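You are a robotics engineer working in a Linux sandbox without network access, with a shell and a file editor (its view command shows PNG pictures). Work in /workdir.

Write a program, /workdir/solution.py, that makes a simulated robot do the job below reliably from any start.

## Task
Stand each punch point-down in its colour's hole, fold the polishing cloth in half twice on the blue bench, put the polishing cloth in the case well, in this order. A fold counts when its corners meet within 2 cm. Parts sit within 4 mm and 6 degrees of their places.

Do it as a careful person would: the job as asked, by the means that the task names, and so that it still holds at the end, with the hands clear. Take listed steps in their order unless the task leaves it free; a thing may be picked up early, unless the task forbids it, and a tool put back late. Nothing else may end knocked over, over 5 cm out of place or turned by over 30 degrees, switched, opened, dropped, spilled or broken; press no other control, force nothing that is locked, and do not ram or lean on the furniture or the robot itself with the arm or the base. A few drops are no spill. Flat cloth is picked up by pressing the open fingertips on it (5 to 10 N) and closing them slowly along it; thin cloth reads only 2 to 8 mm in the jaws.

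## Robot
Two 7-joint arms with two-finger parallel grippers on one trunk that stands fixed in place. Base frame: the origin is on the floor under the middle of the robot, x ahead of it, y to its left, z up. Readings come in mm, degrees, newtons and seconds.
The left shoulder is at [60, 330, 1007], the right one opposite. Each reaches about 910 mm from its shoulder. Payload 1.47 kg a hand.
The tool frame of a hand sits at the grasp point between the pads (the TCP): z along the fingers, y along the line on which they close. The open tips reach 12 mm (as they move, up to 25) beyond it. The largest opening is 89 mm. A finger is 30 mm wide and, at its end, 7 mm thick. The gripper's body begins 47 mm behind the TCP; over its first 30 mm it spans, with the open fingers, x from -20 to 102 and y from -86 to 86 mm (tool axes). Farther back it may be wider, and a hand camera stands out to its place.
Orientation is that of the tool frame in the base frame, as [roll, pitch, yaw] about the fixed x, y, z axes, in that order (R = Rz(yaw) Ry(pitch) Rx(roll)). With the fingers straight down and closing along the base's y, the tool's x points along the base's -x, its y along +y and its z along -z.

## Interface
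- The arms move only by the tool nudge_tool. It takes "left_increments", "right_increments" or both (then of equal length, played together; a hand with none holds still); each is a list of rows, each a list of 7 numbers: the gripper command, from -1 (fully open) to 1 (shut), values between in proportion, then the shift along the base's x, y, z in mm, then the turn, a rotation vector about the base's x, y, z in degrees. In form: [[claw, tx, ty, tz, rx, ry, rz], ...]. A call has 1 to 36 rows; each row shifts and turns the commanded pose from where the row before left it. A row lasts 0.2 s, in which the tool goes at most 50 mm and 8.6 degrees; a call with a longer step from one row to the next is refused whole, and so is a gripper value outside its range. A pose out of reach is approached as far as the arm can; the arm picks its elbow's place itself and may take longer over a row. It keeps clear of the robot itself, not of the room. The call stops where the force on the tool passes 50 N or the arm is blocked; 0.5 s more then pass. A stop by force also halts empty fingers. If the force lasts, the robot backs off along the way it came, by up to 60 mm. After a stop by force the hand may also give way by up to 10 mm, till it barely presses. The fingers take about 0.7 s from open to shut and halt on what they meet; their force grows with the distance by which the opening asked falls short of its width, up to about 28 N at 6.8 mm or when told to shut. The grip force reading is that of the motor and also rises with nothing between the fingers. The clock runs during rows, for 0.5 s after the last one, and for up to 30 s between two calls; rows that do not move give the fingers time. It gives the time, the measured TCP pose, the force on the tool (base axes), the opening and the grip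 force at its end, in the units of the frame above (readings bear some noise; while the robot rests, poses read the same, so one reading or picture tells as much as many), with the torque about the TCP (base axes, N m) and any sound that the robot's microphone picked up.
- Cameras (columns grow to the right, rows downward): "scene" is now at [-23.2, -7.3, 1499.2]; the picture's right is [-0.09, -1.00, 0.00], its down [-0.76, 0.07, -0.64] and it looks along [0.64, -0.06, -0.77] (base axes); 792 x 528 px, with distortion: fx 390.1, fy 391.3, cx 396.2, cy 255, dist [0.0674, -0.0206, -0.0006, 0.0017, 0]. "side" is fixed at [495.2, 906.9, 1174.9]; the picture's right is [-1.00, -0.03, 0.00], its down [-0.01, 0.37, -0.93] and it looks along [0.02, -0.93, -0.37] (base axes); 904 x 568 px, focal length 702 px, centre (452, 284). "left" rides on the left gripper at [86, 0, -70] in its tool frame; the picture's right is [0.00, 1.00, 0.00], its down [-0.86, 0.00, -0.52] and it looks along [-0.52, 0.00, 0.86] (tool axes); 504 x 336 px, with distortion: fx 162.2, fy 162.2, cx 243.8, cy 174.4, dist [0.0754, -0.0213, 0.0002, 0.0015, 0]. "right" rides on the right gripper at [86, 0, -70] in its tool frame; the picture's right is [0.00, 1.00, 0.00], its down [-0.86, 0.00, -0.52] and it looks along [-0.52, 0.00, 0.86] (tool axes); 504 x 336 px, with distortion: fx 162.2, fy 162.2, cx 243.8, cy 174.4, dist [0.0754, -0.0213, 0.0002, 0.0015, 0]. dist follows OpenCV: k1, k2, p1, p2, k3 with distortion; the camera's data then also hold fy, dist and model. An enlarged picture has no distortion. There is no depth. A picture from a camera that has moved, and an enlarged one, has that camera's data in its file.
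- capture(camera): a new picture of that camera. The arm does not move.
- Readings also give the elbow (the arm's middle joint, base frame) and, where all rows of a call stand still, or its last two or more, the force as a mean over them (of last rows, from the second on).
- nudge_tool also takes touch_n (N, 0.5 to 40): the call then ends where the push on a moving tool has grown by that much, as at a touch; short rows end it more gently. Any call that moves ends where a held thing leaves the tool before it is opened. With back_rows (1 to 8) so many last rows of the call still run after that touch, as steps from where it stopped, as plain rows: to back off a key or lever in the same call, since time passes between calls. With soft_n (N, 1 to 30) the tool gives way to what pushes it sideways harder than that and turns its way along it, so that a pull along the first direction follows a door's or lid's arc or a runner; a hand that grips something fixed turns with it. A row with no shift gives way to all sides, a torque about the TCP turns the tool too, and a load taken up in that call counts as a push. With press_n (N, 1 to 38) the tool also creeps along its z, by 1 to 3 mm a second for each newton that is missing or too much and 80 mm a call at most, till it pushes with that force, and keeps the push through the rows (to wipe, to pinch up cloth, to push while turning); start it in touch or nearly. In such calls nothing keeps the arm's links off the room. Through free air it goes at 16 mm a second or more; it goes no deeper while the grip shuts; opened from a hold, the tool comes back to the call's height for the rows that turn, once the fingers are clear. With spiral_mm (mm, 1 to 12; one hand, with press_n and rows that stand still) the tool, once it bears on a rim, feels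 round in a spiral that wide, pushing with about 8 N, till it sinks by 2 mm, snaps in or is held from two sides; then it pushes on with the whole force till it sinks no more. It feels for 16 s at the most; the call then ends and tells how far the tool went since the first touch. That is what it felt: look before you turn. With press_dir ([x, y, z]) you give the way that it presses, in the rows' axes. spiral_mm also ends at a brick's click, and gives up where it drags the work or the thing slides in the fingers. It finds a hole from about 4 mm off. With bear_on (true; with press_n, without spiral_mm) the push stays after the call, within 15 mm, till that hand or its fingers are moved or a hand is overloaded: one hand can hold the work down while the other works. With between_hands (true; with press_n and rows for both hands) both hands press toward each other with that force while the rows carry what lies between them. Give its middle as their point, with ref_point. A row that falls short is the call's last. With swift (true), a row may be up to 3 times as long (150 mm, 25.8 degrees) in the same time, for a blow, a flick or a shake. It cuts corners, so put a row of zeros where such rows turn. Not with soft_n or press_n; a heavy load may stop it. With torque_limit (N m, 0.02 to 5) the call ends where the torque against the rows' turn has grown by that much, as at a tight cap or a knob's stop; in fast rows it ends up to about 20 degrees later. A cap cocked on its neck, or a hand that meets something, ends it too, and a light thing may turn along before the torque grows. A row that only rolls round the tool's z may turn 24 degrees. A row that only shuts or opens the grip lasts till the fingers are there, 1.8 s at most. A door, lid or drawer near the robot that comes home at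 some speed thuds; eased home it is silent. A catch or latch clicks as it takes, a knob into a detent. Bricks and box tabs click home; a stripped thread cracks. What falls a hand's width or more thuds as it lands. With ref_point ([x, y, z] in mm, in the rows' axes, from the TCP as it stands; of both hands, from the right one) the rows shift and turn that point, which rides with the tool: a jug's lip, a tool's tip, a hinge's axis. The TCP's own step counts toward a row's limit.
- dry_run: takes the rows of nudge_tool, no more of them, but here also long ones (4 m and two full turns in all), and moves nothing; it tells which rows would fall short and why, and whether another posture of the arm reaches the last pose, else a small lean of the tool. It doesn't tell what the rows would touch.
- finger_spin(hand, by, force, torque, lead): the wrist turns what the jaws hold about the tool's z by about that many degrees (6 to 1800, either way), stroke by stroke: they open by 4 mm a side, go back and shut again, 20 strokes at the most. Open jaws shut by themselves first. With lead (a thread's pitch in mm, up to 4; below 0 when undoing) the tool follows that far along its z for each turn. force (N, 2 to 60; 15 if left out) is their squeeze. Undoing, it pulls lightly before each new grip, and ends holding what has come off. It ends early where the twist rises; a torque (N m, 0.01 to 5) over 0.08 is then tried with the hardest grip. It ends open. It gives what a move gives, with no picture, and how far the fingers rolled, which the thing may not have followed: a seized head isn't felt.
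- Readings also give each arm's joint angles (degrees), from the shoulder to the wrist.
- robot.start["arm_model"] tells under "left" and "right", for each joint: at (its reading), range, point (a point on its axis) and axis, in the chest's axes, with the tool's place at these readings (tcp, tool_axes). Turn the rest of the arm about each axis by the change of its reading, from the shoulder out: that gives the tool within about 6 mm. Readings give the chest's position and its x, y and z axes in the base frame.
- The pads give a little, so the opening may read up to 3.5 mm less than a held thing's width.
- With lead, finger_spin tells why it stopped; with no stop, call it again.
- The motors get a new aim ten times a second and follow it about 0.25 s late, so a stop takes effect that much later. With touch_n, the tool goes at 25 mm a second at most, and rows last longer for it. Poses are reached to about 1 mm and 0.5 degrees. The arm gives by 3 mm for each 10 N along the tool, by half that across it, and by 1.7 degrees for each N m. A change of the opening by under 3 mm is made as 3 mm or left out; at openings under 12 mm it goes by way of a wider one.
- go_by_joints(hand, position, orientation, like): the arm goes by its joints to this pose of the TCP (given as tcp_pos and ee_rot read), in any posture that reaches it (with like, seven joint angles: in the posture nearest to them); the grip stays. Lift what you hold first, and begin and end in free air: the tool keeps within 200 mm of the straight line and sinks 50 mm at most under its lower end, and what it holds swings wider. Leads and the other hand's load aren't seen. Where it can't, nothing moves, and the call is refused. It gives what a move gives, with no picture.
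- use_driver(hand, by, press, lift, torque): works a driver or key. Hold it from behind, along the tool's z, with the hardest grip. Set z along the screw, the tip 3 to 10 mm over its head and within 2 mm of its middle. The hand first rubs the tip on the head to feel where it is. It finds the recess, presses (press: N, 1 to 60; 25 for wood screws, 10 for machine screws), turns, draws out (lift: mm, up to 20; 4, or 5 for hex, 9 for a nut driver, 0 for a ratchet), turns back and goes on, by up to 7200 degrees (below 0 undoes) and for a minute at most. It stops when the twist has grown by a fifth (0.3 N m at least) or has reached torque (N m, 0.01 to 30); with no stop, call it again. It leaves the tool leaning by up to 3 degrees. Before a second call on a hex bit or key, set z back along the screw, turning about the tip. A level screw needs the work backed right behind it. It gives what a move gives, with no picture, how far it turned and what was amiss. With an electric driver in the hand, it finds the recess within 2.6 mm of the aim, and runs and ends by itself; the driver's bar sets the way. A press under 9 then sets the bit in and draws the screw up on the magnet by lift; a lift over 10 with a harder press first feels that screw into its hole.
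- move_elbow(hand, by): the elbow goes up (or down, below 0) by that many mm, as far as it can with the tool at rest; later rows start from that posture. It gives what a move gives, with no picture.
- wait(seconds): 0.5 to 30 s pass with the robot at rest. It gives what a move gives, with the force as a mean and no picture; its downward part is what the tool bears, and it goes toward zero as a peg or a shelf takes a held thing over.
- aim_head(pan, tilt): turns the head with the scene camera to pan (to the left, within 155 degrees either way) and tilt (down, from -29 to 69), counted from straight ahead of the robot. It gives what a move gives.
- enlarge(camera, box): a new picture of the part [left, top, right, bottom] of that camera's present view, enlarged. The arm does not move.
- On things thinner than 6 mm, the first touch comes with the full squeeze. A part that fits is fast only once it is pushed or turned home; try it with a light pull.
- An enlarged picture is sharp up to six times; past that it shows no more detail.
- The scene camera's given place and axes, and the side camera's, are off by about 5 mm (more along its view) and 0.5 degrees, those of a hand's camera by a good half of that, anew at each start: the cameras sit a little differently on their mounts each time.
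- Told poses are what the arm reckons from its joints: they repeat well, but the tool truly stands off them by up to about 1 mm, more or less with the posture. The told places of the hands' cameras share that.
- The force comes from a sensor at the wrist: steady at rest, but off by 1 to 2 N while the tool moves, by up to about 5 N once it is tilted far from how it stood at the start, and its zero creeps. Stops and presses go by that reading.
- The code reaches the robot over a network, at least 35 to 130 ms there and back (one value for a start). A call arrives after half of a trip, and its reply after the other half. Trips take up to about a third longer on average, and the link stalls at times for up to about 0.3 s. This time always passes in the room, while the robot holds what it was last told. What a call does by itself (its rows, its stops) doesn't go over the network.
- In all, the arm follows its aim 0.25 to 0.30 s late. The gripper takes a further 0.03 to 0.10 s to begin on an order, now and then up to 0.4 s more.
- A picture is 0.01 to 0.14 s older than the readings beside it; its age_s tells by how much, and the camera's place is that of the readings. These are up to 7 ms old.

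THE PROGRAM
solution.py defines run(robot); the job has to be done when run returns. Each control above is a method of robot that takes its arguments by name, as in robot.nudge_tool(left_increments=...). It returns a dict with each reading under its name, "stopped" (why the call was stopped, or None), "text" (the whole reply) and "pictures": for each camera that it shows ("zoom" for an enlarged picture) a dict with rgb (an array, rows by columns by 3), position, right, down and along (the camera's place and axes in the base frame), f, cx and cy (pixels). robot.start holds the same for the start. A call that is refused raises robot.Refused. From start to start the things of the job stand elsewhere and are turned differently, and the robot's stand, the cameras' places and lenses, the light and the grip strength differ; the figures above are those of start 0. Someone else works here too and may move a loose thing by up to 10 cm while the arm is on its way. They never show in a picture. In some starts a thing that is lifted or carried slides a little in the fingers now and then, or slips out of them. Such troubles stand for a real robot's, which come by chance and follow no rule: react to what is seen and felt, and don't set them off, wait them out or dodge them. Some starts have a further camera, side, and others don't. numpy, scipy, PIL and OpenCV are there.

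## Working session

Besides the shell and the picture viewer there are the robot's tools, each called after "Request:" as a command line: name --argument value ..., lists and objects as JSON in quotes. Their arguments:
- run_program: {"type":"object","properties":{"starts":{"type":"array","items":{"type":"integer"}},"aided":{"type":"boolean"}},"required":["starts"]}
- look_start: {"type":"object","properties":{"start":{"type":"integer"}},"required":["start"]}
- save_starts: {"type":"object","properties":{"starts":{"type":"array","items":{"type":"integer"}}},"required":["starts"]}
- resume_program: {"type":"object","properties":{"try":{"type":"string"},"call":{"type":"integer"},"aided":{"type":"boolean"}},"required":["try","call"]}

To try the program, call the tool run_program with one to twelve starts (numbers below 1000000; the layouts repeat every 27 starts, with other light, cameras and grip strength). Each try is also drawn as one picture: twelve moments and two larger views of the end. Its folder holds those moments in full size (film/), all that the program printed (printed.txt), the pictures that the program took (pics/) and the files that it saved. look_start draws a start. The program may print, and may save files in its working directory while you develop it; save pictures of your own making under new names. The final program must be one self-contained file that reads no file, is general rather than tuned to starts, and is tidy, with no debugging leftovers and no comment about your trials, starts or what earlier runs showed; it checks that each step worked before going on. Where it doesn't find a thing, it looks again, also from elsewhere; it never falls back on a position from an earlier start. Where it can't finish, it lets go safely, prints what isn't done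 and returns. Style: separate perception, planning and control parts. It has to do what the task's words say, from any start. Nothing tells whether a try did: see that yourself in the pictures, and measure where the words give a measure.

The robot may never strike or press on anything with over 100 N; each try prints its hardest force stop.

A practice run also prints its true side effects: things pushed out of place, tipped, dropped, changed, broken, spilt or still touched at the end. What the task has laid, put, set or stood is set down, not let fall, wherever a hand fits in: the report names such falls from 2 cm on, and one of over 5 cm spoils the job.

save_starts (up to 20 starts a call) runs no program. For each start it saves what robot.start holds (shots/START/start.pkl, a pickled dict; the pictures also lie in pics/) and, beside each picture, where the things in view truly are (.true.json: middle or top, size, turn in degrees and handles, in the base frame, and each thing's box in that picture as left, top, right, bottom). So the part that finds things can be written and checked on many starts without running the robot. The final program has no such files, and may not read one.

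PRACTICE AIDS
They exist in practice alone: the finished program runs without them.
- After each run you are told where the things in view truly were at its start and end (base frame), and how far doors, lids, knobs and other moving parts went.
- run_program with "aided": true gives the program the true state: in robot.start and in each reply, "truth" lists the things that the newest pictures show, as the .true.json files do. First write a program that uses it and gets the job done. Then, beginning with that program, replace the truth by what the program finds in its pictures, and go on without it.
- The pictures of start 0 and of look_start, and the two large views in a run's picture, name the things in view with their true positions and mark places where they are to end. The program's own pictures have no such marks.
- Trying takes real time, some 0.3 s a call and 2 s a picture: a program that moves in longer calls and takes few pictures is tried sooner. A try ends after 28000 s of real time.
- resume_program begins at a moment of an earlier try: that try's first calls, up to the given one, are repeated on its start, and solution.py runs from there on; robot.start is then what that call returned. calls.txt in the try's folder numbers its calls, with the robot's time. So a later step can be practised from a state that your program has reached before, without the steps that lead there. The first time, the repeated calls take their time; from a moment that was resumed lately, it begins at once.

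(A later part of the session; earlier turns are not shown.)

```bash
cd /workdir; cat src/62_bench.py src/70_punches.py src/52_plan_punch.py
```

```text
PARK = {LEFT: Pose(np.array([330.0, 560.0, 1100.0]), pointing_down(20)),
        RIGHT: Pose(np.array([330.0, -560.0, 1100.0]), pointing_down(-20))}
WORK_AREA = np.array([620.0, -120.0])
TRAVEL_HEIGHT = BENCH_Z + 185       # the fingertips pass over everything at this height


class Bench:
    """What is known about the things on the bench, and the looks that keep it up to date."""

    def __init__(self, rig):
        self.rig = rig
        self.case = None
        self.rack = None
        self.placed = []

    def travel(self, hand, *poses, **options):
        """Up to the travel height, across, and down to the first pose."""
        def aloft(pose):
            return Pose(pose.p + [0, 0, max(0.0, TRAVEL_HEIGHT - tip_of(pose)[2])], pose.R)

        ways = [aloft(self.rig.pose(hand)), aloft(poses[0]), *poses]
        ways = [pose for pose, before in zip(ways, [self.rig.pose(hand)] + ways)
                if length(pose.p - before.p) > 0.5 or pose is poses[-1]]
        return self.rig.go(hand, *ways, **options)

    def overviews(self, hand):
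        """Wide pictures of the bench from one place after another."""
        self.rig.rest(hand, PARK[hand])
        yield self.rig.capture("scene")
        side = 1 if hand == LEFT else -1
        for y in (150, 400, -50):
            target = np.array([620, side * y, BENCH_Z])
            self.travel(hand, viewpoint(hand, target, 450, azimuth(hand, target), 30), opening=OPEN)
            yield self.rig.capture(hand)

    def search(self, hand, find, confirm, what):
        """Looks for a thing from afar until a close look confirms the place."""
        for picture in self.overviews(hand):
            guess = find(picture)
            found = None if guess is None else confirm(guess)
            if found is not None:
                return found
        raise Failed(f"the {what} is nowhere to be seen")

    def view_case(self, hand, case, swivel=0.0, pitch=30.0, margin=30.0):
        """(picture, case) from a close look at the rings near where they are thought to be, or None."""
        self.travel(hand, viewpoint(hand, at_height(case.middle, HOLE_TOP), 270,
                                    azimuth(hand, case.middle) + swivel, pitch))
        picture = self.rig.look(hand, np.r_[circle(case.hole(COLOURS[0]), margin, HOLE_TOP),
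                                            circle(case.hole(COLOURS[-1]), margin, HOLE_TOP)])
        found = find_case(picture, case.middle, margin + 20)
        return None if found is None else (picture, found)

    def locate_case(self, hand):
        seen = self.case and self.view_case(hand, self.case, margin=110)
        self.case = (seen or self.search(hand, lambda picture: find_case(picture, WORK_AREA, 380),
                                         lambda guess: self.view_case(hand, guess, margin=60), "case"))[1]

    def calibrate(self, hand):
        """Measures how the hand's camera sits on its mount, from three looks at the rings."""
        for _ in range(3):
            sightings = [self.view_case(hand, self.case, swivel, pitch)
                         for swivel, pitch in ((-80, 0), (0, 30), (80, 0))]
            if all(sightings) and np.ptp([case.middle for _, case in sightings], axis=0).max() < 15:
                error, self.case = mount_error(sightings)
                self.rig.mount_error[hand] += error
                note("mount", hand, error)
                return
            self.locate_case(hand)

    def view_rack(self, middle, angle, margin=30.0):
        """The rack and its punches from a close look at its side, or None."""
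        wanted = [colour for colour in COLOURS if colour not in self.placed]
        target = at_height(middle, HOLE_TOP + 35)
        self.travel(RIGHT, viewpoint(RIGHT, target, 290, nearest(angle, azimuth(RIGHT, middle), 180) + 90, 0),
                    opening=OPEN)
        rack = find_rack(self.rig.look(RIGHT, circle(middle, 140 + margin, target[2])), middle, margin + 20, wanted)
        return rack if rack and rack.punches else None

    def locate_rack(self):
        seen = self.rack and self.view_rack(self.rack.middle, self.rack.angle, margin=110)
        self.rack = seen or self.search(RIGHT, lambda picture: locate_rack(picture, WORK_AREA - [0, 100], 330),
                                        lambda guess: self.view_rack(*guess, margin=50), "rack")
        note("rack", self.rack.middle, self.rack.angle, len(self.rack.punches))


class PunchJob:
    """Moves the punches from the rack into their holes, longest first, with the right hand."""

    APPROACH_OPENING = 30.0

    def __init__(self, rig, bench):
        self.rig, self.bench = rig, bench

    def do(self):
        self.bench.locate_rack()
        for colour in sorted(COLOURS, key=PUNCH_LENGTH.get, reverse=True):
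            for _ in range(5):
                if self.transfer(colour):
                    self.bench.placed.append(colour)
                    break
                self.bench.locate_rack()
            else:
                raise Failed(f"the {colour} punch does not stand in its hole")

    def holding(self):
        return 7 < self.rig.width(RIGHT) < 16

    def transfer(self, colour):
        bench = self.bench
        if colour not in bench.rack.punches:
            return False
        hold = plan_hold(colour, bench.rack, bench.case, bench.placed)
        if hold is None:
            raise Failed(f"the {colour} punch or its hole is out of reach")
        note(colour, hold)
        return self.pick(colour, hold) and self.place(colour, hold)

    def see_punch(self, colour, xy, reach):
        points = np.r_[circle(xy, 16 + reach, head_height(colour)), circle(xy, 16 + reach, HOLE_TOP)]
        return find_punch(self.rig.look(RIGHT, points), colour, xy, reach)

    def pick(self, colour, hold):
        rig, rack, top = self.rig, self.bench.rack, head_height(colour)
        yaw = yaw_at_rack(hold, colour, rack)[1]
        self.bench.travel(RIGHT, hold.pose(rack.punches[colour], top + hold.depth + 15, yaw),
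                          opening=self.APPROACH_OPENING)
        xy = self.see_punch(colour, rack.punches[colour], 7)
        note(" hover", None if xy is None else xy - rack.punches[colour])
        if xy is None:
            return False
        grasp = hold.pose(xy, top, yaw)
        rig.go(RIGHT, hold.pose(xy, top + hold.depth + 5, yaw), grasp, touch_n=8)
        if not rig.arrived(RIGHT, grasp, 3):
            return False
        rig.jaws([RIGHT], 0)
        if not self.holding():
            rig.jaws([RIGHT], FINGER_ROOM)
            return False
        rig.go(RIGHT, hold.pose(xy, CARRY_HEIGHT + PUNCH_LENGTH[colour], yaw), step=25)
        return self.holding()

    def place(self, colour, hold):
        rig, bench, top = self.rig, self.bench, head_height(colour)
        carried = CARRY_HEIGHT + PUNCH_LENGTH[colour]
        for _ in range(4):
            case = bench.case
            yaw = yaw_at_case(hold, colour, case, bench.placed)[1]
            standing = [xy for c, xy in bench.rack.punches.items() if c != colour and c not in bench.placed]
            standing += [case.hole(c) for c in bench.placed]
            route = carry_route(hold.axis(rig.pose(RIGHT)), case.hole(colour),
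                                [bench.rack[:2], (case.middle, case.angle)], standing)
            yaws = [yaw_of(rig.pose(RIGHT).R)] * (len(route) > 2) + [yaw] * len(route)
            rig.go(RIGHT, *[hold.pose(xy, carried, y) for xy, y in zip(route, yaws)], step=35)
            if not self.holding():
                return False
            hole = find_hole(rig.look(RIGHT, circle(route[-1], 32, HOLE_TOP)), colour, route[-1], 9)
            note(" over", len(route), None if hole is None else hole - route[-1], colour)
            if hole is None:
                rig.go(RIGHT, rig.raised(RIGHT, 20))
                bench.locate_case(RIGHT)
            elif self.insert(hold, hole, top, yaw):
                rig.jaws([RIGHT], FINGER_ROOM)
                rig.go(RIGHT, hold.pose(hole, top + hold.depth + 25, yaw), step=30)
                bench.case = Case(case.middle + hole - route[-1], case.angle)
                seen = self.see_punch(colour, hole, 5)
                note(" done", None if seen is None else seen - hole, colour)
                return seen is not None
            else:
                rig.go(RIGHT, hold.pose(hole, carried, yaw), step=25)
        return False

    def insert(self, hold, xy, top, yaw):
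        """Lowers the punch by feel until it stands on the floor of the hole."""
        rig = self.rig
        seated = hold.pose(xy, top, yaw)
        rig.go(RIGHT, hold.pose(xy, top + HOLE_TOP - HOLE_FLOOR + 10, yaw))
        free, aim = rig.force(RIGHT), seated.p - [0, 0, 3]
        for attempt in range(5):
            before = rig.pose(RIGHT).p[2]
            touched = rig.go(RIGHT, Pose(aim, seated.R), touch_n=7)
            above, push = rig.pose(RIGHT).p[2] - seated.p[2], rig.force(RIGHT) - free
            note(" insert", round(above, 1), push)
            stuck = before - rig.pose(RIGHT).p[2] < 2
            if not self.holding():
                return False
            if not touched or above < 4 or (stuck and above < 22):
                return True
            if stuck:
                rig.go(RIGHT, rig.raised(RIGHT, 2))
                rig.jaws([RIGHT], 0, 0, press_n=8, press_dir=DOWN, spiral_mm=4 + 2 * attempt)
                note(" spiral", rig.state["text"][:300])
                aim[:2] = rig.pose(RIGHT).p[:2]
            else:
                aim[:2] += np.clip(0.3 * push[:2], -1.5, 1.5)
        return False


FINGER_ROOM = 19.0          # opening with which the fingers pass along a punch
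CARRY_HEIGHT = HOLE_TOP + 16


class Hold(namedtuple("Hold", "pitch offset depth")):
    """How a punch sits between the pads: it leaves their end `offset` from the middle, `depth`
    below its head, and hangs upright while the fingers lean by `pitch`."""

    def pose(self, xy, head_z, yaw):
        R = pointing_down(yaw, self.pitch)
        return Pose(at_height(xy, head_z - self.depth) - R @ [self.offset, 0, TIP], R)

    def axis(self, pose):
        return (pose.p + pose.R @ [self.offset, 0, TIP])[:2]


def best_yaw(hold, colour, xy, obstacles, yaws):
    """(clearance, yaw) for working at a hole with this hold; no yaw if it is out of reach."""
    raised = CARRY_HEIGHT + PUNCH_LENGTH[colour]
    choices = [(min(clearance(hold.pose(xy, head_height(colour), yaw), FINGER_ROOM, obstacles), 7.0)
                - 0.004 * abs(wrap(yaw - azimuth(RIGHT, xy))), yaw)
               for yaw in yaws if reachable(RIGHT, hold.pose(xy, raised, yaw))]
    return max(choices, default=(-np.inf, None))


def yaw_at_rack(hold, colour, rack):
    """The jaws close across the rack's row, or nearly so."""
    others = {c: xy for c, xy in rack.punches.items() if c != colour}
    along = nearest(rack.angle, azimuth(RIGHT, rack.punches[colour]), 180)
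    return best_yaw(hold, colour, rack.punches[colour], punch_points(others), along + np.arange(-20, 21, 10))


def yaw_at_case(hold, colour, case, placed):
    hole = case.hole(colour)
    return best_yaw(hold, colour, hole, punch_points({c: case.hole(c) for c in placed}),
                    case.angle + np.arange(0, 360, 7.5))


def plan_hold(colour, rack, case, placed):
    """The deepest and most upright hold that reaches both holes and clears the other punches."""
    best_value, best = -np.inf, None
    for pitch in range(0, 56, 5):
        for offset, depth in product((0, -6, -11), (34, 28, 23, 19, 16)):
            hold = Hold(pitch, offset, depth)
            merit = 0.12 * depth + 0.06 * offset - 0.03 * pitch
            if merit + 5 <= best_value or offset + depth * np.sin(np.radians(pitch)) > 16:
                continue
            room = min(yaw_at_rack(hold, colour, rack)[0], yaw_at_case(hold, colour, case, placed)[0], 5)
            if room + merit > best_value:
                best_value, best = room + merit, hold
    return best


def carry_route(start, goal, rows, standing):
    """Waypoints that take a hanging punch round the standing ones. `rows` holds (middle, angle) of
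    the rack's and the case's row of holes."""
    nodes = [start, goal]
    for end, (middle, angle) in zip((start, goal), rows):
        nodes += [end + side * 45 * unit(angle + 90) for side in (-1, 1)]
        nodes += [middle + along * unit(angle) + across * unit(angle + 90)
                  for along, across in product((-170, 170), (-45, 45))]
    farthest = max(length(end - SHOULDER[RIGHT][:2]) for end in (start, goal)) + 20
    nodes = np.array([node for node in nodes if length(node - SHOULDER[RIGHT][:2]) < farthest])
    cost = np.zeros((len(nodes),) * 2)
    for i, k in combinations(range(len(nodes)), 2):
        line = np.linspace(nodes[i], nodes[k], 80)
        gap = min((np.linalg.norm(line - xy, axis=1).min() for xy in standing), default=np.inf)
        cost[i, k] = length(nodes[i] - nodes[k]) + 20 + 200 * max(0, 29 - gap)
    previous = dijkstra(cost, directed=False, indices=1, return_predecessors=True)[1]
    route = [previous[0]]
    while route[-1] != 1:
        route.append(previous[route[-1]])
    return nodes[route]
```

```bash
cd /workdir; cat dev/head.py dev/lib.py dev/show.py dev/k1.py; echo ------; cat dev/c4.py dev/c5.py
```

```text
# ---- DEV ----
import pickle, time, sys
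class Spy:
    def __init__(s, robot):
        s.r=robot; s.Refused=robot.Refused; s.log=[]; s.t0=time.time(); s.tag=''; s.truth={}; s.n=0
        s.start=robot.start if 'left_tcp_pos' in robot.start else robot.wait(seconds=0.5); s.last=s.start; s.note(robot.start)
    def note(s,r):
        for t in r.get('truth') or []: s.truth[t['name']]=t
    def __getattr__(s,name):
        def call(**k):
            r=getattr(s.r,name)(**k); s.note(r); s.n+=1
            if 'left_tcp_pos' in r:
                s.last=r
                if r['stopped'] and 'touch_n' not in k: print('STOPPED',s.n,r['time_s'],r['stopped'][:150])
            if name in('capture','enlarge'):
                f=sys._getframe(1); names=[]
                while f: names.append(f.f_code.co_name); f=f.f_back
                who=next((n for n in names if n not in('capture','look','call','<listcomp>','<lambda>')),'')
                s.log.append(dict(tag=(s.tag or who),n=s.n,cam=k['camera'],pic=list(r['pictures'].values())[0],truth=r.get('truth'),state={a:b for a,b in s.last.items() if a not in('pictures','truth','text','arm_model')}))
            return r
        return call
    def show(s,h,tag=''):
        L=s.last; print(tag,'#%d'%s.n,L['time_s'],h[0],L[h+'_tcp_pos'],'F',L[h+'_contact_force'],'w',L[h+'_gripper_width'],L[h+'_finger_force'])
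    def save(s): pickle.dump(s.log,open('log.pkl','wb'))
def true_case(T):
    c=T['gift case']; return Case(np.array(c['centre'][:2])+94*unit(c['yaw']+90),c['yaw'])
def true_punches(T): return {c:np.array(T[c+' grip punch']['centre'][:2]) for c in COLOURS if c+' grip punch' in T}
def run(robot):
    global S
    S=Spy(robot)
    try: trial(S)
    finally: S.save(); print('sim',S.last['time_s'],'real %.0f'%(time.time()-S.t0),'calls',S.n)
def note(*a):
    out=[]
    for x in a:
        if isinstance(x,str) and x in COLOURS and x+' grip punch' in S.truth and a[0]==' over':
            t=S.truth[x+' grip punch']; out.append('true foot %s tilt %s'%(t['foot_top_z'][0],t['tilt']))
        elif isinstance(x,np.ndarray): out.append(str(x.round(1).tolist()))
        elif isinstance(x,float): out.append('%.1f'%x)
        else: out.append(str(x))
    print('#%d %.0f'%(S.n,S.last['time_s']),*out)
import glob,json,pickle
_src=''.join(open(f).read() for f in sorted(glob.glob('/workdir/src/*.py')))
exec(compile(_src,'SRC','exec'))
def things(s):
    T={}
    for f in glob.glob(f'/workdir/shots/{s}/pics/*.true.json')+glob.glob(f'/workdir/shots/{(s+27)%54}/pics/*.true.json'):
        for t in json.load(open(f))['things']: T[t['name']]=t
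    return T
def true_case(T):
    c=T['gift case']; return Case(np.array(c['centre'][:2])+94*unit(c['yaw']+90),c['yaw'])
def true_punches(T): return {c:np.array(T[c+' grip punch']['centre'][:2]) for c in COLOURS if c+' grip punch' in T}
#!/usr/bin/env python3
import sys,glob,os,re; sys.path.insert(0,'/workdir/dev')
from vis import *
run=sys.argv[1]; cols=int(sys.argv[2]); w=int(sys.argv[3]); pat=sys.argv[4] if len(sys.argv)>4 else '.'
ims=[]
for d in sorted(glob.glob(f'/workdir/runs/{run}*')):
    n=os.path.basename(d)
    if not os.path.exists(d+'/log.pkl'): continue
    ims+=[marked(e,n[4:]) for e in load(n) if re.search(pat,e['tag'])]
sheet(ims,cols,w,'/workdir/v/a.png')
def trial(S):
    rig=Rig(S); rig.rest(LEFT,PARK[LEFT]); rig.rest(RIGHT,PARK[RIGHT])
    rig.jaws([LEFT,RIGHT],60)
    def dry(h,poses):
        rows=[]; at=rig.pose(h)
        for p in poses:
            rows+=[[jaw_command(60),*map(float,r)] for r in increments(h,at,p,rows_needed(h,at,p,48))]; at=p
        return S.dry_run(**{h+'_increments':rows[:36]})['text']
    c=np.array([520,300.]); H=130
    first=True
    for yr,pr in((90,45),(90,35),(-90,-25),(90,25)):
        if pr<0 and yr<0: rig.go(RIGHT,tip_pose([450,0],250,pointing_down(45,20)),tip_pose(c-[0,155],H+50,pointing_down(yr,pr)),tip_pose(c-[0,55],H,pointing_down(yr,pr)))
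        else: rig.go(RIGHT,tip_pose([450,100],250,pointing_down(yr,pr)),tip_pose(c-[0,55],H,pointing_down(yr,pr)))
        print('right',yr,pr,tip_of(rig.pose(RIGHT)).round(),S.last['right_joint angles'])
        for yl,pl in((-90,55),(-90,45),(-90,35),(90,-25),(90,-15)):
            R=pointing_down(yl,pl); rig.go(LEFT,tip_pose(c+[0,280],H,R))
            rows=[[jaw_command(60),0,-10,0,0,0,0]]*27
            t=S.dry_run(left_increments=rows)['text']; print('   left',yl,pl,t[:400 if first else 130].replace('\n',' ')); first=False
------
ext=lambda w: np.sqrt(55**2-(w/2-9)**2)
def pinch2(b,P,yaws,w=50,press=6,n=9):
    way={h:[] for h in P}
    for h in P:
        t=tilt_of(pose(h,P[h],0,yaws[h])[1]); z0=-1+10*np.sin(np.radians(t))
        way[h]=[pose(h,P[h],z,yaws[h]) for z in(60,z0+6,z0)]; b.grip[h]=gcmd(w)
    if len(P)==2: b.both(way['left'],way['right'],step=48)
    else: b.path(h,way[h],step=48)
    ws=np.linspace(w,9,n+1)
    def rows(h):
        u=unit(yaws[h])*.4
        return [[gcmd(w),0,0,0,0,0,0]]*3+[[gcmd(c),*(u*(-1)**i),max(ext(c)-ext(a),0),0,0,0] for i,(a,c) in enumerate(zip(ws,ws[1:]))]
    b.nudge(**{h+'_increments':rows(h) for h in P},press_n=press)
    for h in P: b.show(h,'gathered'); b.grip[h]=1
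    b.nudge(**{h+'_increments':[[gcmd(9),0,0,2.5,0,0,0],[1,0,0,.5,0,0,0],[1,0,0,.5,0,0,0]] for h in P})
    for h in P: b.show(h,'pinched tilt %d'%tilt_of(b.rot(h)))
    for h in P:
        if b.last[h+'_finger_force']<15:
            b.nudge(**{h+'_increments':[[gcmd(b.last[h+'_gripper_width']+5),0,0,0,0,0,0],[1,0,0,0,0,0,0]]}); b.show(h,'regrip')
    return all(b.last[h+'_gripper_width']>1 for h in P)
def pair(b,pts,step=40,du=(0,0)):
    Ls=[pose('left',np.array(p)+unit(f)*s,z,f+du[0]) for p,f,s,z in pts]; Rs=[pose('right',p,z,f+du[1],free=pair.free or z>120) for p,f,s,z in pts]
    b.both(Ls,Rs,step=step)
pair.free=False
def spread(b,T,pic,t,iR=2,iL=1,V=1):
    xe,yc=layout(T); K=np.array(t['own_corners']); A,B=K[iR],K[iL]
    aA,_=inward(pic,A); aB,_=inward(pic,B); phi0=ang((B-A)[:2]); print('hem',phi0,np.linalg.norm(B-A),aA,aB)
    if V==3: pr=A[:2]+unit(aA-45)*23+unit(aA+45)*39; yr=aA-45; pl=B[:2]+unit(aB+45)*23+unit(aB-45)*39; yl=wrap(aB+45-180); span=240; du=(0,0)
    else: pr=A[:2]+unit(aA)*40; yr=aA; pl=B[:2]+unit(aB)*40; yl=wrap(aB-180); span=205; du=(-35,25)
    b.both([pose('left',pl,150,yl)],[pose('right',[400,0],250,yr)],step=48)
    if not pinch2(b,{'left':pl,'right':pr},{'left':yl,'right':yr},50 if V==3 else 44): b.save(); return None
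    s0=min(span,np.linalg.norm(pl-pr)); f0=ang(pl-pr); yR=yc+75; pair.free=False
    pair(b,[(pr,f0,s0,130),(pr,f0,span,275),([xe-35,yR],90,span,275)],du=du)
    for i in range(6):
        b.nudge(left_increments=[[1,0,6,0,0,0,0]]); F=np.array(b.last['right_contact_force'])-b.last['left_contact_force']; span+=6; print('stretch',span,F.round(1))
        if F[1]>2: break
    span-=4
    peek(b,'hang1',[xe+100,yR+120]); pair.free=V==1
    X=max(x for x in range(100,280,10) if tilt_of(pose('right',[xe+x,yR],20,90,V==1)[1])<=27); print('X',X)
    pair(b,[([xe-35,yR],90,span,90),([xe+10,yR],90,span,40),([xe+X,yR],90,span,40)],40,du); peek(b,'laid',[xe+150,yR+120])
    pair(b,[([xe+X-12,yR],90,span,18),([xe+X-26,yR],90,span,6 if V==1 else 3)],12,du); peek(b,'back',[xe+150,yR+120]); pair.free=False
    if V==3:
        rows=[[1,0,0,0,0,0,0]]*4+[[gcmd(w),4,0,0,0,0,0] for w in np.linspace(10,54,6)]
        b.nudge(left_increments=rows,right_increments=rows,press_n=4); b.grip={h:gcmd(54) for h in SH}; b.show('left'); b.show('right')
    else: open_both(b,60)
    return away(b,[xe+X-130,yR+120],'flat')
DN=[0,0,-1]
def extreme(pic,c,d,off=28):
    O=outline(pic,c,300); q=O[np.argmax(O@unit(d))]; a,arc=inward(pic,q,25); return q,q+unit(a)*off,a,arc
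def pinpose(h,p,z): return pose(h,p,z,azim(h,p) if h=='right' else 20,free=True)
def slide(b,ways,press=6,step=30):
    """ways: hand -> list of xy; hands already pressing"""
    z={h:b.pos(h)[2]+TIP*b.rot(h)[2,2]-Z for h in ways}
    W_={h:[pinpose(h,p,z[h]) for p in ways[h]] for h in ways}
    n=[max(len(b.rows(h,W_[h][:i+1],step))-len(b.rows(h,W_[h][:i],step)) for h in ways) for i in range(len(next(iter(ways.values()))))]
    b.play({h:b.rows(h,W_[h],n=n) for h in ways},press_n=press,press_dir=DN)
def pin(b,P,press=6):
    for h in P: b.grip[h]=1
    way={h:[pinpose(h,P[h],z+8*np.sin(np.radians(tilt_of(pinpose(h,P[h],0)[1])))) for z in(70,7,1)] for h in P}
    if len(P)==2: b.both(way['left'],way['right'],step=48)
    else: b.path(h,way[h],step=48)
    b.nudge(**{h+'_increments':[[1,0,0,0,0,0,0]]*3 for h in P},press_n=press,press_dir=DN)
def wiper(b,T,pr,pl,tag):
    xe,yc=layout(T); yR=yc+60
    b.grip={'left':1,'right':1}
    b.both([pinpose('left',pl,150)],[pinpose('right',pr-unit(50)*60,220)],step=48)
    pin(b,{'left':pl,'right':pr}); d=np.linalg.norm(pl-pr); f0=ang(pl-pr); q=np.array([xe+30,yR]); F0=np.array(b.last['right_contact_force'])
    fs=np.linspace(f0,90,6)[1:]; Rs=[pr+(q-pr)*s for s in np.linspace(0,1,6)[1:]]
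    slide(b,{'right':Rs,'left':[r+unit(f)*d for r,f in zip(Rs,fs)]}); F0=np.array(b.last['right_contact_force']); out=[]
    while d<262:
        d+=8; slide(b,{'left':[q+[0,d]]}); F=np.array(b.last['right_contact_force'])-F0; out.append((round(d),round(F[1],1),b.last['left_contact_force'][1]))
        if F[1]>1.5: d-=4; break
    print('wiper',round(f0),out); peek(b,tag+'_hang',[xe+60,yR+120],180)
    X=max(x for x in range(100,300,10) if tilt_of(pinpose('right',[xe+x,yR],0)[1])<=27); XL=min(X+100,310); fe=90-np.degrees(np.arcsin((XL-X)/d))
    Rs=[q+[(X-30)*s,0] for s in(.33,.66,1)]; fs=[90+(fe-90)*s for s in(.33,.66,1)]
    slide(b,{'right':Rs,'left':[r+unit(f)*d for r,f in zip(Rs,fs)]}); b.show('left'); b.show('right')
    b.grip['left']=-1 if 0 else 1
    return away(b,[xe+X-130,yR+150],tag,240)
def away(b,c,tag,r=220):
    l,r_=b.pos('left'),b.pos('right'); two=r_[1]>0
    WL=[(l+[0,0,70],None),([c[0]-10,c[1],Z+320],down(0,20))]; WR=[(r_+[0,-10,90],None),([420,-40,Z+300],down(40))]
    if two:
        n=[2,max(len(b.rows('left',WL,48)),len(b.rows('right',WR,48)))-1]; rows={'left':b.rows('left',WL,n=n),'right':b.rows('right',WR,n=n)}
    else: rows={'left':b.rows('left',WL,48)}
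    for r2 in rows['left'][2:]: r2[0]=-1
    b.grip['left']=-1; b.play(rows)
    p=b.zoom_on('left',ring(c,r,Z),tag); t=cloth_truth(b)
    print(tag,b.last['time_s'],'(%d)'%(time.time()-b.t0),[[round(x) for x in k] for k in t['own_corners']],t['lies_open'],t['top_z']); report(t); b.save(); return p,t
def flatten(b,T):
    c=T['polishing cloth']; xe,yc=layout(T)
    pic,t=top(b,c['centre'],'start',150); K=np.array(t['own_corners'])
    a,_=inward(pic,K[2]); p=K[2,:2]+unit(a)*28; g=np.array([xe+430,yc+190])
    pin(b,{'left':p}); slide(b,{'left':[p+[80,15],g]}); pic,t=away(b,[xe+290,yc+220],'drag1'); iR=3
    for n in range(4):
        K=np.array(t['own_corners']); f=ang((K[(iR-1)%4]-K[iR])[:2]); q,pr,a,arc=extreme(pic,t['centre'],f-135)
        if n==0 or tilt_of(pinpose('right',pr,0)[1])>25:
            pin(b,{'left':pr}); slide(b,{'left':[np.array([xe+50,yc+70])]}); pic,t=away(b,[xe+190,yc+200],'station%d'%n)
            K=np.array(t['own_corners']); f=ang((K[(iR-1)%4]-K[iR])[:2]); q,pr,a,arc=extreme(pic,t['centre'],f-135)
        q2,pl,a2,arc2=extreme(pic,t['centre'],f-45); print('pair',q.round(),arc,q2.round(),arc2)
        if pr[0]<xe+12: pr=pr+unit(f)*(xe+12-pr[0])
        pic,t=wiper(b,T,pr,pl,'wipe%d'%n); iR=(iR+1)%4; K=np.array(t['own_corners'])
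        if min(np.linalg.norm(K[i]-K[i-1]) for i in range(4))>283: return pic,t
def tent(b,T,pic,t,w=60):
    xe,yc=layout(T); K=np.array(t['own_corners'])[:,:2]
    M=[(K[i]+K[(i+1)%4])/2 for i in range(4)]; i=int(np.argmin([m[1] for m in M])); mr,ml=M[i],M[(i+2)%4]; f=ang(ml-mr); u=unit(f); v=-perp(u)
    pr,pl=mr+u*21,ml-u*21; span=np.linalg.norm(pl-pr)-2
    b.both([pose('left',pl,150,f)],[pose('right',pr-u*40,200,f)],step=48)
    if not pinch2(b,{'left':pl,'right':pr},{'left':f,'right':f},w,n=11): b.save(); return None
    pair.free=True
    pair(b,[(pr+v*10,f,span,60),(pr+v*15,f,span,150)],30); peek(b,'tent',(pr+pl)/2)
    q=pr+v*(xe+45-pr[0])/v[0]
    pair(b,[(q,f,span,145),(q+v*5,f,span,125),(q+v*80,f,span,55),(q+v*130,f,span,16),(q+v*145,f,span,10)],25); peek(b,'tlaid',(pr+pl)/2); pair.free=False
    open_both(b,50)
    return away(b,q+u*span/2+v*100,'fold1',190)+(v,)
def second(b,T,pic,t,v,pitch):
    O=outline(pic,t['centre']); K=np.array(t['own_corners'])[:,:2]; (cx,cy),(a,c),th=cv2.minAreaRect(O.astype(np.float32))
    f=near(th if a>c else th+90,90); u=unit(f); v=-perp(u); far=O[O@v>(O@v).max()-25]; m0=u*((far@u).max()+(far@u).min())/2; m0=m0+v*np.max(O[np.abs((O-m0)@u)<20]@v); yaw=f-90; m=m0-v*13
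    if not pinch2(b,{'left':m},{'left':yaw},60,n=11): b.save(); return None
    def P(xy,z,pt,roll=0):
        R=down(yaw,pt,roll); return np.array([xy[0],xy[1],Z+z])-TIP*R[:,2],R
    peek(b,'spinch',m); m=m-v*50
    b.path('left',[P(m,100,pitch*.5),P(m,215,pitch),P(m-u*60,215,pitch)],step=30); peek(b,'shang',m); b.cap('left','shang'); m=m-u*60
    b.path('left',[P(m+u*s,z,pitch,-r) for s,z,r in((10,180,0),(110,85,10),(175,30,20),(195,20,20))],step=25); peek(b,'slaid',m+u*100)
    b.hold('left',50)
    return away(b,m+u*110,'fold2',150)
```

```bash
cd /workdir; cat dev/c7.py dev/c8.py dev/c9.py; echo -----; cat dev/c3.py | head -50; for f in e7 e8 e9 e10 e11 e12; do echo "## $f"; cat dev/$f.py; done
```

```text
def corners(t): return str([[round(x) for x in k] for k in t['own_corners']])+' max %.0f'%spreadmax(t)
def edge_mid(pic,c,normal,inset):
    O=outline(pic,c); (cx,cy),(a,c_),th=cv2.minAreaRect(O.astype(np.float32)); f=near(th,normal,90); v=unit(f); u=perp(v)
    far=O[O@v>(O@v).max()-25]; m=u*((far@u).max()+(far@u).min())/2; m=m+v*np.max(O[np.abs((O-m)@u)<35]@v)
    return m-v*inset,f,(a,c_)
def second(b,T,pic,t,pitch=45):
    xe,yc=layout(T); m,yaw,_=edge_mid(pic,t['centre'],0,10); v=unit(yaw)
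    if not pinch2(b,{'left':m},{'left':yaw},60,n=11): b.save(); return None
    y=yc+150
    b.path('left',[tp(m-v*20,100,yaw,pitch*.5),tp(m-v*40,225,yaw,pitch),tp([xe-50,y],225,-90,pitch)],step=35); peek(b,'shang',[xe+50,y+50],140)
    P=((-50,70,pitch,0),(-10,35,pitch,-10),(50,25,pitch,-15),(225,18,pitch,-15))
    b.path('left',[tp([xe+x,y],z,-90,pt,r) for x,z,pt,r in P],step=25); peek(b,'slaid',[xe+110,y],140)
    b.hold('left',40)
    return away(b,[xe+120,y],'fold2',140)
def dab(b,p,yaw,w=0,press=10,h='left'):
    b.path(h,[pose(h,p,z,yaw) for z in(60,20)],w=w,step=48); b.path(h,[pose(h,p,4,yaw)],step=8)
    b.hold(h,w,4,press_n=press); b.show(h,'dab')
def carry(b,T,pic,t,h='left',normal=45):
    m,yaw,sz=edge_mid(pic,t['centre'],normal,11); v=unit(yaw); print('B',m,yaw,sz)
    if not pinch2(b,{h:m},{h:yaw},60,8,n=11): b.save(); return None
    peek(b,'cpinch',m,140)
    W_=T['case well']; c=np.array(W_['top'][:2]); d=near(W_['yaw'],-45); e=unit(d)
    P=lambda s,z,pt: tp(c+e*s,z,d,pt)
    b.path(h,[tp(m-v*10,80,yaw,20),tp(m-v*30,200,yaw,45)],step=30); peek(b,'chang',m,140)
    b.path(h,[P(-200,215,45),P(-200,175,45)],step=40); peek(b,'cwell',c-e*200,140)
    b.path(h,[P(-120,160,45),P(-60,110,35),P(-10,60,25),P(30,35,20),P(50,22,15)],step=22); peek(b,'claid',c,160)
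    b.hold(h,45); b.path(h,[P(50,120,15),P(-20,280,20)],w=45); b.hold(h,89)
    b.zoom_on(h,ring(c,160,Z),'well'); t=cloth_truth(b); print('well',corners(t),t['lies_open'],t['top_z']); b.save()
def scoop(b,h,e,n,yaw,inner=63,w=84,press=8,steps=12):
    """e: point on the edge, n: outward normal; the inner finger stays put"""
    v=unit(n); c=e-v*inner+v*w/2
    b.path(h,[pose(h,c,z,yaw) for z in(60,5,-4)],w=w,step=48)
    ws=np.linspace(w,16,steps+1)
    rows=[[gcmd(w),0,0,0,0,0,0]]*4+[[gcmd(q),*(-v*(a-q)/2),max(ext(q)-ext(a),0),0,0,0] for a,q in zip(ws,ws[1:])]
    b.nudge(**{h+'_increments':rows},press_n=press); b.show(h,'gathered'); b.grip[h]=1
    b.nudge(**{h+'_increments':[[gcmd(16),0,0,3,0,0,0],[1,0,0,.5,0,0,0],[1,0,0,.5,0,0,0]]}); b.show(h,'pinched')
def carry(b,T,pic,t,h='left',normal=225):
    m,n,sz=edge_mid(pic,t['centre'],normal,0); v=unit(n); print('edge',m,n,sz); yaw=near(n+90,0); sg=np.sign(wrap(n-yaw))
    scoop(b,h,m,n,yaw); peek(b,'cpinch',m,140); b.cap(h,'cpinch'); m=b.pos(h)[:2]
    W_=T['case well']; c=np.array(W_['top'][:2]); d=near(W_['yaw'],n); e=unit(d); y2=yaw+wrap(d-n)
    P=lambda s,z,r=0: tp(c+e*s,z,y2,0,r)
    b.path(h,[tp(m-v*20,70,yaw),tp(m-v*50,190,yaw)],step=25); peek(b,'chang',m,140); b.cap('scene','chang')
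    b.path(h,[P(-90,190),P(-90,145)],step=35); peek(b,'cwell',c,160)
    b.path(h,[P(-50,110),P(10,50),P(45,14)],step=18); peek(b,'claid',c,160)
    b.hold(h,50); b.path(h,[P(45,120),tp(c-[20,0],280,0,20)],w=50); b.hold(h,89)
    b.zoom_on(h,ring(c,160,Z),'well'); t=cloth_truth(b); print('well',corners(t),t['lies_open'],t['top_z']); b.save()
def diamond(pic,c):
    O=outline(pic,c); return {k:O[np.argmax(O@unit(a))] for k,a in(('M',0),('A',-90),('B',90),('C',180))}
def stroke(b,p,d,yaw,press=8,h='left'):
    b.path(h,[pose(h,p,z,yaw) for z in(60,25)],w=0,step=48); b.path(h,[pose(h,p,3,yaw)],step=8)
    b.nudge(**{h+'_increments':[[1,0,0,0,0,0,0]]*3+[[1,*(d/3),0,0,0,0]]*3},press_n=press); b.show(h,'stroke')
def push(b,D,xe,over,h='left'):
    u=(D['M']-D['C']); a=ang(u); u=unit(a); w=70
    p=D['M']-u*(w/2-15); d=xe-over-D['C'][0]
    b.path(h,[pose(h,p+u*25,60,a),pose(h,p+u*25,-1,a)],w=w,step=40)
    b.path(h,[pose(h,p,-1,a),pose(h,p+[d,0],-1,a)],step=12); b.show(h,'pushed')
    b.path(h,[pose(h,p+[d+12,0],-1,a)])
def edge_grip(b,h,c,xe,psi,theta=45):
    R=down(psi-90,0,90-theta); z=R[:,2]; e=unit(psi)
    x=xe-4-15*abs(e[1]); q=c+e*(x-c[0]-0)/e[0]; q[1]=c[1]+(q[1]-c[1])*.5; tip=np.array([*q,Z+5]); p=tip-TIP*z
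    b.path(h,[(p-[*(e*90),-120],R),(p-[*(e*70),-5],R)],w=80,step=48); b.path(h,[(p,R)],step=25); b.cap(h,'egrip')
    b.nudge(**{h+'_increments':[[gcmd(w),0,0,0,0,0,0] for w in np.linspace(70,10,5)]+[[1,0,0,0,0,0,0]]}); b.grip[h]=1; b.show(h,'gripped'); b.cap(h,'egrip')
    return q
def lay(b,T,h,q,psi,L=178):
    W_=T['case well']; c=np.array(W_['top'][:2]); t=W_['yaw']+90
    sg=min((1,-1),key=lambda s:abs(wrap(t+45*s-azim(h,c)))); beta=t+45*sg; e=unit(beta); M=c+e*104; y=near(beta-90,psi-90)
    P=lambda l,z,dy: pose(h,M-e*l,z+6,y-sg*dy,True)
    b.path(h,[tp(q+unit(psi)*20,70,psi-90,0,35),pose(h,q+unit(psi)*90,230,psi-90,True)],step=25); peek(b,'chang',q+unit(psi)*90,140)
    b.path(h,[P(30,260,35),P(5,L+8,35)],step=35); peek(b,'cwell',c,160)
    b.path(h,[P(55,L-45,15),P(110,L-95,0),P(160,28,0),P(L,7,0)],step=18); peek(b,'claid',c,160)
    b.hold(h,30); b.path(h,[P(L+8,50,0),P(L,150,0),tp(c-[30,0],280,30,25)],w=30); b.hold(h,89)
    b.zoom_on(h,ring(c,160,Z),'well'); t=cloth_truth(b); print('well',corners(t),t['lies_open'],t['top_z']); b.save()
-----
def pose(h,xy,z,yaw,free=False,lim=None):
    lim=lim or (612 if z<120 else 595)
    t3=np.array([xy[0],xy[1],Z+z]); a=azim(h,xy)
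    ax=np.array([np.sin(np.radians(a)),-np.cos(np.radians(a)),0]); sg=1 if abs(wrap(yaw-a))<90 else -1
    for t in range(0,60):
        R=Rot.from_rotvec(ax*t,degrees=True).as_matrix()@down(yaw) if free else down(yaw,sg*t)
        p=t3-TIP*R[:,2]
        if wrist_dist(h,p,R)<lim: break
    return p,R
def pinch2(b,P,yaws,w=50,press=6,n=7):
    way={h:[] for h in P}
    for h in P:
        t=tilt_of(pose(h,P[h],0,yaws[h])[1]); z0=-1+10*np.sin(np.radians(t))
        way[h]=[pose(h,P[h],z,yaws[h]) for z in(60,z0+6,z0)]; b.grip[h]=gcmd(w)
    if len(P)==2: b.both(way['left'],way['right'],step=48)
    else: b.path(h,way[h],step=48)
    b.nudge(**{h+'_increments':[[gcmd(w),0,0,0,0,0,0]]*3 for h in P},press_n=press)
    for h in P: b.show(h,'pressed')
    ws=np.linspace(w,11,10); ext=lambda w: np.sqrt(55**2-(w/2-9)**2)
    rows=[[gcmd(c),0,0,max(ext(c)-ext(a),0.06),0,0,0] for a,c in zip(ws,ws[1:])]
    b.nudge(**{h+'_increments':rows for h in P},press_n=press)
    for h in P: b.show(h,'gathered'); b.grip[h]=1
    b.nudge(**{h+'_increments':[[1,0,0,0,0,0,0]] for h in P})
    for h in P: b.show(h,'pinched tilt %d'%tilt_of(b.rot(h)))
    for h in P:
        if b.last[h+'_finger_force']<15:
            b.nudge(**{h+'_increments':[[1,0,0,2,0,0,0],[gcmd(b.last[h+'_gripper_width']+5),0,0,0,0,0,0],[1,0,0,0,0,0,0]]}); b.show(h,'regrip')
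    return all(b.last[h+'_gripper_width']>1 for h in P)
def press_drag(b,p,goals,yaw,dyaw=0,press=5,h='left'):
    b.path(h,[pose(h,p,z,yaw) for z in(60,7,1)],w=0,step=48)
    b.hold(h,0,3,press_n=press); b.show(h,'on'); z=b.pos(h)[2]-Z-TIP
    rows=b.rows(h,[pose(h,g,z,yaw+dyaw*(i+1)/len(goals)) for i,g in enumerate(goals)],step=30)
    b.nudge(**{h+'_increments':rows},press_n=press); b.show(h,'dragged')
def pair(b,pts,step=40):
    Ls=[pose('left',np.array(p)+unit(f)*s,z,f) for p,f,s,z in pts]; Rs=[pose('right',p,z,f,free=fr) for (p,f,s,z),fr in zip(pts,[pair.free or q[3]>120 for q in pts])]
    b.both(Ls,Rs,step=step); b.show('left'); b.show('right')
pair.free=False
def expose(b,T):
    c=T['polishing cloth']; xe,yc=layout(T)
    pic,t=top(b,c['centre'],'start',150)
    O=outline(pic,c['centre']); mid=O.mean(0); d=unit(55)
    q=O[np.argmax((O-mid)@d-0.6*np.abs((O-mid)@[-d[1],d[0]]))]; p=q-d*25
    pinch2(b,{'left':p},{'left':55},60); g=np.array([xe+320,yc+460.])
    drag(b,p,g,55,55,60)
    pic,t=top(b,(mid+g-p),'drag1',200); K=np.array(t['own_corners'])
    a,arc=inward(pic,K[2]); p=K[2,:2]+unit(a)*28; yaw=near(a,azim('left',p))
    press_drag(b,p,[[xe+60,yc+90]],yaw,wrap(45-a)*.6)
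    return top(b,[xe+190,yc+240],'drag2',220)
def spread(b,T,pic,t,iR=2,iL=1):
    xe,yc=layout(T); K=np.array(t['own_corners']); A,B=K[iR],K[iL]
## e7
def run(robot):
    b=Bot(robot); T=truth(robot.start); ready(b)
    c=T['polishing cloth']; xe=T['blue bench']['top'][0]-405; s={595:2,580:7,531:16}[int(c['centre'][0])]
    pic,t=expose(b,T); K=np.array(t['own_corners'])
    if s==7:
        ok,p,yaw,a=pinch_corner(b,'left',pic,K[1]); drag(b,p,[xe+380,300],yaw,yaw)
        pic,t=top(b,[xe+250,420],'drag3',230); K=np.array(t['own_corners'])
        for n in range(2):
            O=outline(pic,t['centre']); mid=O.mean(0)
            cand=[i for i in(0,3) if 70<inward(pic,K[i])[1]<110 and np.min(np.linalg.norm(O-K[i,:2],axis=1))<6]
            if not cand: break
            i=cand[n%len(cand)]; ok,p,yaw,a=pinch_corner(b,'left',pic,K[i]); drag(b,p,p-unit(a)*110,yaw,yaw)
            pic,t=top(b,mid,'drag%d'%(4+n),230); K=np.array(t['own_corners'])
        return
    two_hand(b,T,pic,t,1 if s==2 else 3); b.save()
## e8
def run(robot):
    b=Bot(robot); T=truth(robot.start); ready(b)
    pic,t=expose(b,T)
    r=spread(b,T,pic,t)
    if not r or r[1]['lies_open']<0.85: return
    r=tent(b,T,*r)
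    if not r: return
    r=second(b,T,*r)
## e9
def run(robot):
    b=Bot(robot); T=truth(robot.start); ready(b)
    pic,t=expose(b,T)
    r=spread(b,T,pic,t)
    if not r or r[1]['lies_open']<0.7: return
    r=tent(b,T,*r)
    if not r: return
    r=second(b,T,*r)
## e10
def run(robot):
    V=3 if robot.start.get('pictures') else 1
    b=Bot(robot); b.cap('scene','all'); T=truth(b.shot); print('V',V)
    pic=b.zoom_on('left',ring(T['polishing cloth']['centre'],220,Z),'drag2'); t=cloth_truth(b)
    r=spread(b,T,pic,t,V=V)
## e11
def run(robot):
    b=Bot(robot); T=truth(robot.start); ready(b); s={548:26,580:7,531:16}[int(T['polishing cloth']['centre'][0])]
    r=flatten(b,T)
    if not r: return
    r=tent(b,T,*r)
    if not r: return
    r=second(b,T,*r,{26:45,7:40,16:15}[s])
## e12
def run(robot):
    b=Bot(robot); b.cap('scene','all'); T=truth(b.shot); xe,yc=layout(T); c=T['polishing cloth']['centre']
    pic=b.zoom_on('left',ring(c,190,Z),'fold1'); t=cloth_truth(b); print(corners(t),t['top_z'])
    m,yaw,_=edge_mid(pic,t['centre'],0,16); v=unit(yaw)
    if not pinch2(b,{'left':m},{'left':yaw},60,10,n=11): b.save(); return None
    y=yc+200
    b.path('left',[tp(m-v*20,100,yaw,25),tp(m-v*40,225,yaw,55),tp([xe-50,y],225,-90,55)],step=35); peek(b,'shang55',[xe,y+50],140)
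    for p in(70,85,60):
        b.path('left',[tp([xe-50,y],225,-90,p)]); peek(b,'shang%d'%p,[xe,y+50],140)
    P=((-50,70,60,0),(-10,45,60,-10),(50,35,55,-15),(225,18,45,-15))
    b.path('left',[tp([xe+x,y],z,-90,pt,r) for x,z,pt,r in P],step=25); peek(b,'slaid',[xe+110,y],140)
    b.hold('left',40)
    away(b,[xe+120,y],'fold2',140)
```

```bash
cd /workdir; cat src/25_case_seen.py
```

```text
def unlike_bench(rgb):
    """0 on the blue bench, rising to 1 on grey and on warm colours."""
    r, _, b = np.moveaxis(cv2.GaussianBlur(rgb, (0, 0), 0.8), -1, 0)
    blueness = (b - r) / (b + r + 30)
    typical = np.percentile(blueness[b > 0], 80) if (b > 0).any() else 0
    return np.where(b > 0, np.clip((typical - blueness) / 0.18, 0, 1), 1).astype(np.float32)


RING_RGB = {"white": (200, 192, 186), "yellow": (205, 162, 85), "orange": (208, 112, 55), "red": (175, 55, 38),
            "pink": (200, 140, 152), "purple": (100, 70, 132), "blue": (50, 95, 158), "green": (62, 128, 62),
            "black": (50, 45, 42)}
SLEEVE_RGB = {"white": (160, 155, 147), "yellow": (130, 92, 5), "orange": (168, 68, 3), "red": (110, 8, 4),
              "pink": (172, 102, 124), "purple": (46, 28, 68), "blue": (6, 55, 108), "green": (11, 87, 34),
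              "black": (15, 14, 14)}
WOOD_RGB = (112, 74, 50)


def case_pattern(cell):
    grid = pattern_grid(Case.HALF_LENGTH, Case.BAR_HALF_WIDTH - 2, cell / 3)
    pattern = np.full(grid.shape[:2] + (3,), WOOD_RGB, np.float32)
    for colour in COLOURS:
        radius = np.linalg.norm(grid - Case([0, 0], 0).hole(colour), axis=-1)
        pattern[radius < Case.RING[1]] = RING_RGB[colour]
        pattern[radius < Case.RING[0]] = (25, 15, 10)
    return cv2.resize(pattern, None, fx=1 / 3, fy=1 / 3, interpolation=cv2.INTER_AREA)


def rim_edges(xy, radii):
    """Points on circles round a hole, with the short normals across which to compare."""
    outward = circle([0, 0], 1, 0, 40)
    points = [at_height(xy, HOLE_TOP) + radius * outward for radius in radii]
    return np.concatenate(points), 0.7 * np.concatenate([outward] * len(radii))


def fit_edges(picture, points, normals, middle, angle, reach):
    """(middle, angle) that lay the edges of a thing, given in its own frame, on those in the picture."""
    def placed(middle, angle):
        R = turn("z", angle)
        return points @ R.T + at_height(middle, 0), normals @ R.T

    guesses = [(*snap(picture, *(a[::3] for a in placed(middle, angle + off)), reach), angle + off)
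               for off in np.arange(-2, 2.1, 0.5)]
    _, shift, angle = max(guesses, key=lambda guess: guess[0])
    start = np.array([*(middle + shift), 2 * angle])
    fit = optimize.minimize(lambda p: -edge_strength(picture, *(a[None] for a in placed(p[:2], p[2] / 2)))[0],
                            start, method="Nelder-Mead", options=dict(
                                initial_simplex=start + np.vstack([np.zeros(3), 0.5 * np.eye(3)]), xatol=0.05))
    return fit.x[:2], fit.x[2] / 2


def row_edges(radii):
    """The rims of a row of nine holes, in the row's own frame."""
    rims = [rim_edges([k * PITCH, 0], radii) for k in range(-4, 5)]
    return [np.concatenate(part) for part in zip(*rims)]


def find_case(picture, around, half):
    view = TopView(picture, around, half + Case.HALF_LENGTH, HOLE_TOP, cell=3.0)
    likeness, middle, angle = best_match(view, view.rgb, case_pattern(view.cell), np.arange(0, 360, 3))
    return Case(*fit_edges(picture, *row_edges(Case.RING), middle, angle, 3.0)) if likeness > 0.42 else None


def find_hole(picture, colour, near, reach):
    """The middle of that colour's ring, if it lies within reach of `near`."""
    strength, shift = snap(picture, *rim_edges(near, Case.RING), reach)
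    return near + shift if strength > 0.42 else None


def mount_error(sightings):
    """How a hand's camera sits off its told place, from pictures of the rings taken in different poses.
    `sightings` pairs each picture with the case as found in it."""
    rings = [(picture, colour, at_height(xy, HOLE_TOP)) for picture, case in sightings for colour in COLOURS
             if (xy := find_hole(picture, colour, case.hole(colour), 2.0)) is not None]

    def misfit(p):
        true = Case(p[6:8], p[8])
        off = [picture.meet(seen, picture.shifted(p[:6]))[:2] - true.hole(colour) for picture, colour, seen in rings]
        return np.r_[np.ravel(off) / 0.8, p[:3] / 2.0, p[3:6] / 0.3]

    last = sightings[-1][1]
    fit = optimize.least_squares(misfit, [*np.zeros(6), *last.middle, last.angle], loss="soft_l1")
    return fit.x[:6], Case(fit.x[6:8], fit.x[8])


Rack = namedtuple("Rack", "middle angle punches")
RACK_HOLE_RADIUS = 7.8


def rack_pattern(cell):
    grid = np.abs(pattern_grid(166, 40, cell))
    inside = np.clip((np.array([150.0, 25.0]) - grid) / cell + 0.5, 0, 1)
    return inside.prod(-1).astype(np.float32)


def locate_rack(picture, around, half):
    """(middle, angle) of the rack: the one long, narrow thing on the bench."""
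    view = TopView(picture, around, half + 170, HOLE_TOP, 4.0)
    solid = cv2.morphologyEx(unlike_bench(view.rgb), cv2.MORPH_CLOSE, np.ones((5, 5)))
    narrow = cv2.morphologyEx(solid, cv2.MORPH_TOPHAT, cv2.getStructuringElement(cv2.MORPH_ELLIPSE, (29, 29)))
    narrow[np.linalg.norm(view.xy - around, axis=-1) > half + 150] = 0
    fit, middle, angle = best_match(view, narrow, rack_pattern(view.cell), np.arange(-90, 90, 3), cv2.TM_CCOEFF)
    if fit < 0.3 * 300 * 50 / view.cell ** 2 / 2:
        return None
    view = TopView(picture, middle, 200, HOLE_TOP, 1.0)
    return best_match(view, unlike_bench(view.rgb), rack_pattern(view.cell), angle + np.arange(-6, 6.1, 0.5),
                      cv2.TM_CCOEFF)[1:]


def tint(rgb):
    """A colour as a point that shade and glare move little: its hue, and a share of its brightness."""
    hue, saturation, value = cv2.cvtColor(np.float32([[rgb]]) + 4, cv2.COLOR_RGB2HSV)[0, 0]
    return np.r_[1.5 * unit(hue) * np.clip((saturation - 0.15) / 0.35, 0, 1), 0.4 * np.log(value)]


def sleeve_mismatch(picture, colour, xy):
    """How unlike that colour's sleeve the picture is where the sleeve of a punch standing at xy would be."""
    heights = head_height(colour) - np.linspace(SLEEVE[0] + 6, SLEEVE[1] - 4, 12)
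    toward = PUNCH_RADIUS * unit(bearing(picture.position[:2] - xy) + np.array([-25, 0, 25])).T
    seen = picture.sample(at_height(np.tile(xy + toward[:, None], (1, 12, 1)), heights))
    return length(tint(np.median(seen.reshape(-1, 3), 0)) - tint(SLEEVE_RGB[colour]))


def find_rack(picture, around, half, colours):
    """The rack, with the places of those punches among `colours` that stand in it."""
    located = locate_rack(picture, around, half)
    if located is None:
        return None
    middle, angle = fit_edges(picture, *row_edges([RACK_HOLE_RADIUS]), *located, 13.0)
    slots = middle + np.outer(np.arange(-4, 5) * PITCH, unit(angle))
    fits = [[snap(picture, *punch_edges(picture, colour, xy), 3.0) for xy in slots] for colour in colours]
    doubt = np.array([[sleeve_mismatch(picture, colour, xy + shift) + 2 * (1 - strength)
                       for xy, (strength, shift) in zip(slots, row)] for colour, row in zip(colours, fits)])
    pairs = zip(*optimize.linear_sum_assignment(np.minimum(doubt, 1.4)))
    return Rack(middle, angle, {colours[i]: slots[k] + fits[i][k][1] for i, k in pairs if doubt[i, k] < 1.4})


def punch_edges(picture, colour, xy):
    """The edges that the camera sees on a standing punch: its sides, its head and the sleeve's ends."""
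    top, facing = head_height(colour), bearing(picture.position[:2] - xy)
    points, normals = [], []
    for side in (-1, 1):
        outward = np.r_[unit(facing + side * 86), 0]
        for drop in np.linspace(2, SLEEVE[1], 24):
            points.append(at_height(xy, top - drop) + (PUNCH_RADIUS + 0.1) * outward)
            normals.append(0.5 * outward)
    for outward in circle([0, 0], 1, 0, 32):
        points.append(at_height(xy, top) + HEAD_RADIUS * outward)
        normals.append(0.5 * outward)
    for drop, angle in product(SLEEVE, np.linspace(-65, 65, 12)):
        outward = np.r_[unit(facing + angle), 0]
        points.append(at_height(xy, top - drop) + PUNCH_RADIUS * outward)
        normals.append(0.5 * outward)
    return np.array(points), np.array(normals)


def find_punch(picture, colour, near, reach):
    """Where that colour's punch stands upright and fully down, if within reach of `near`."""
    strength, shift = snap(picture, *punch_edges(picture, colour, near), reach)
    return near + shift if strength > 0.5 and sleeve_mismatch(picture, colour, near + shift) < 1.6 else None
```

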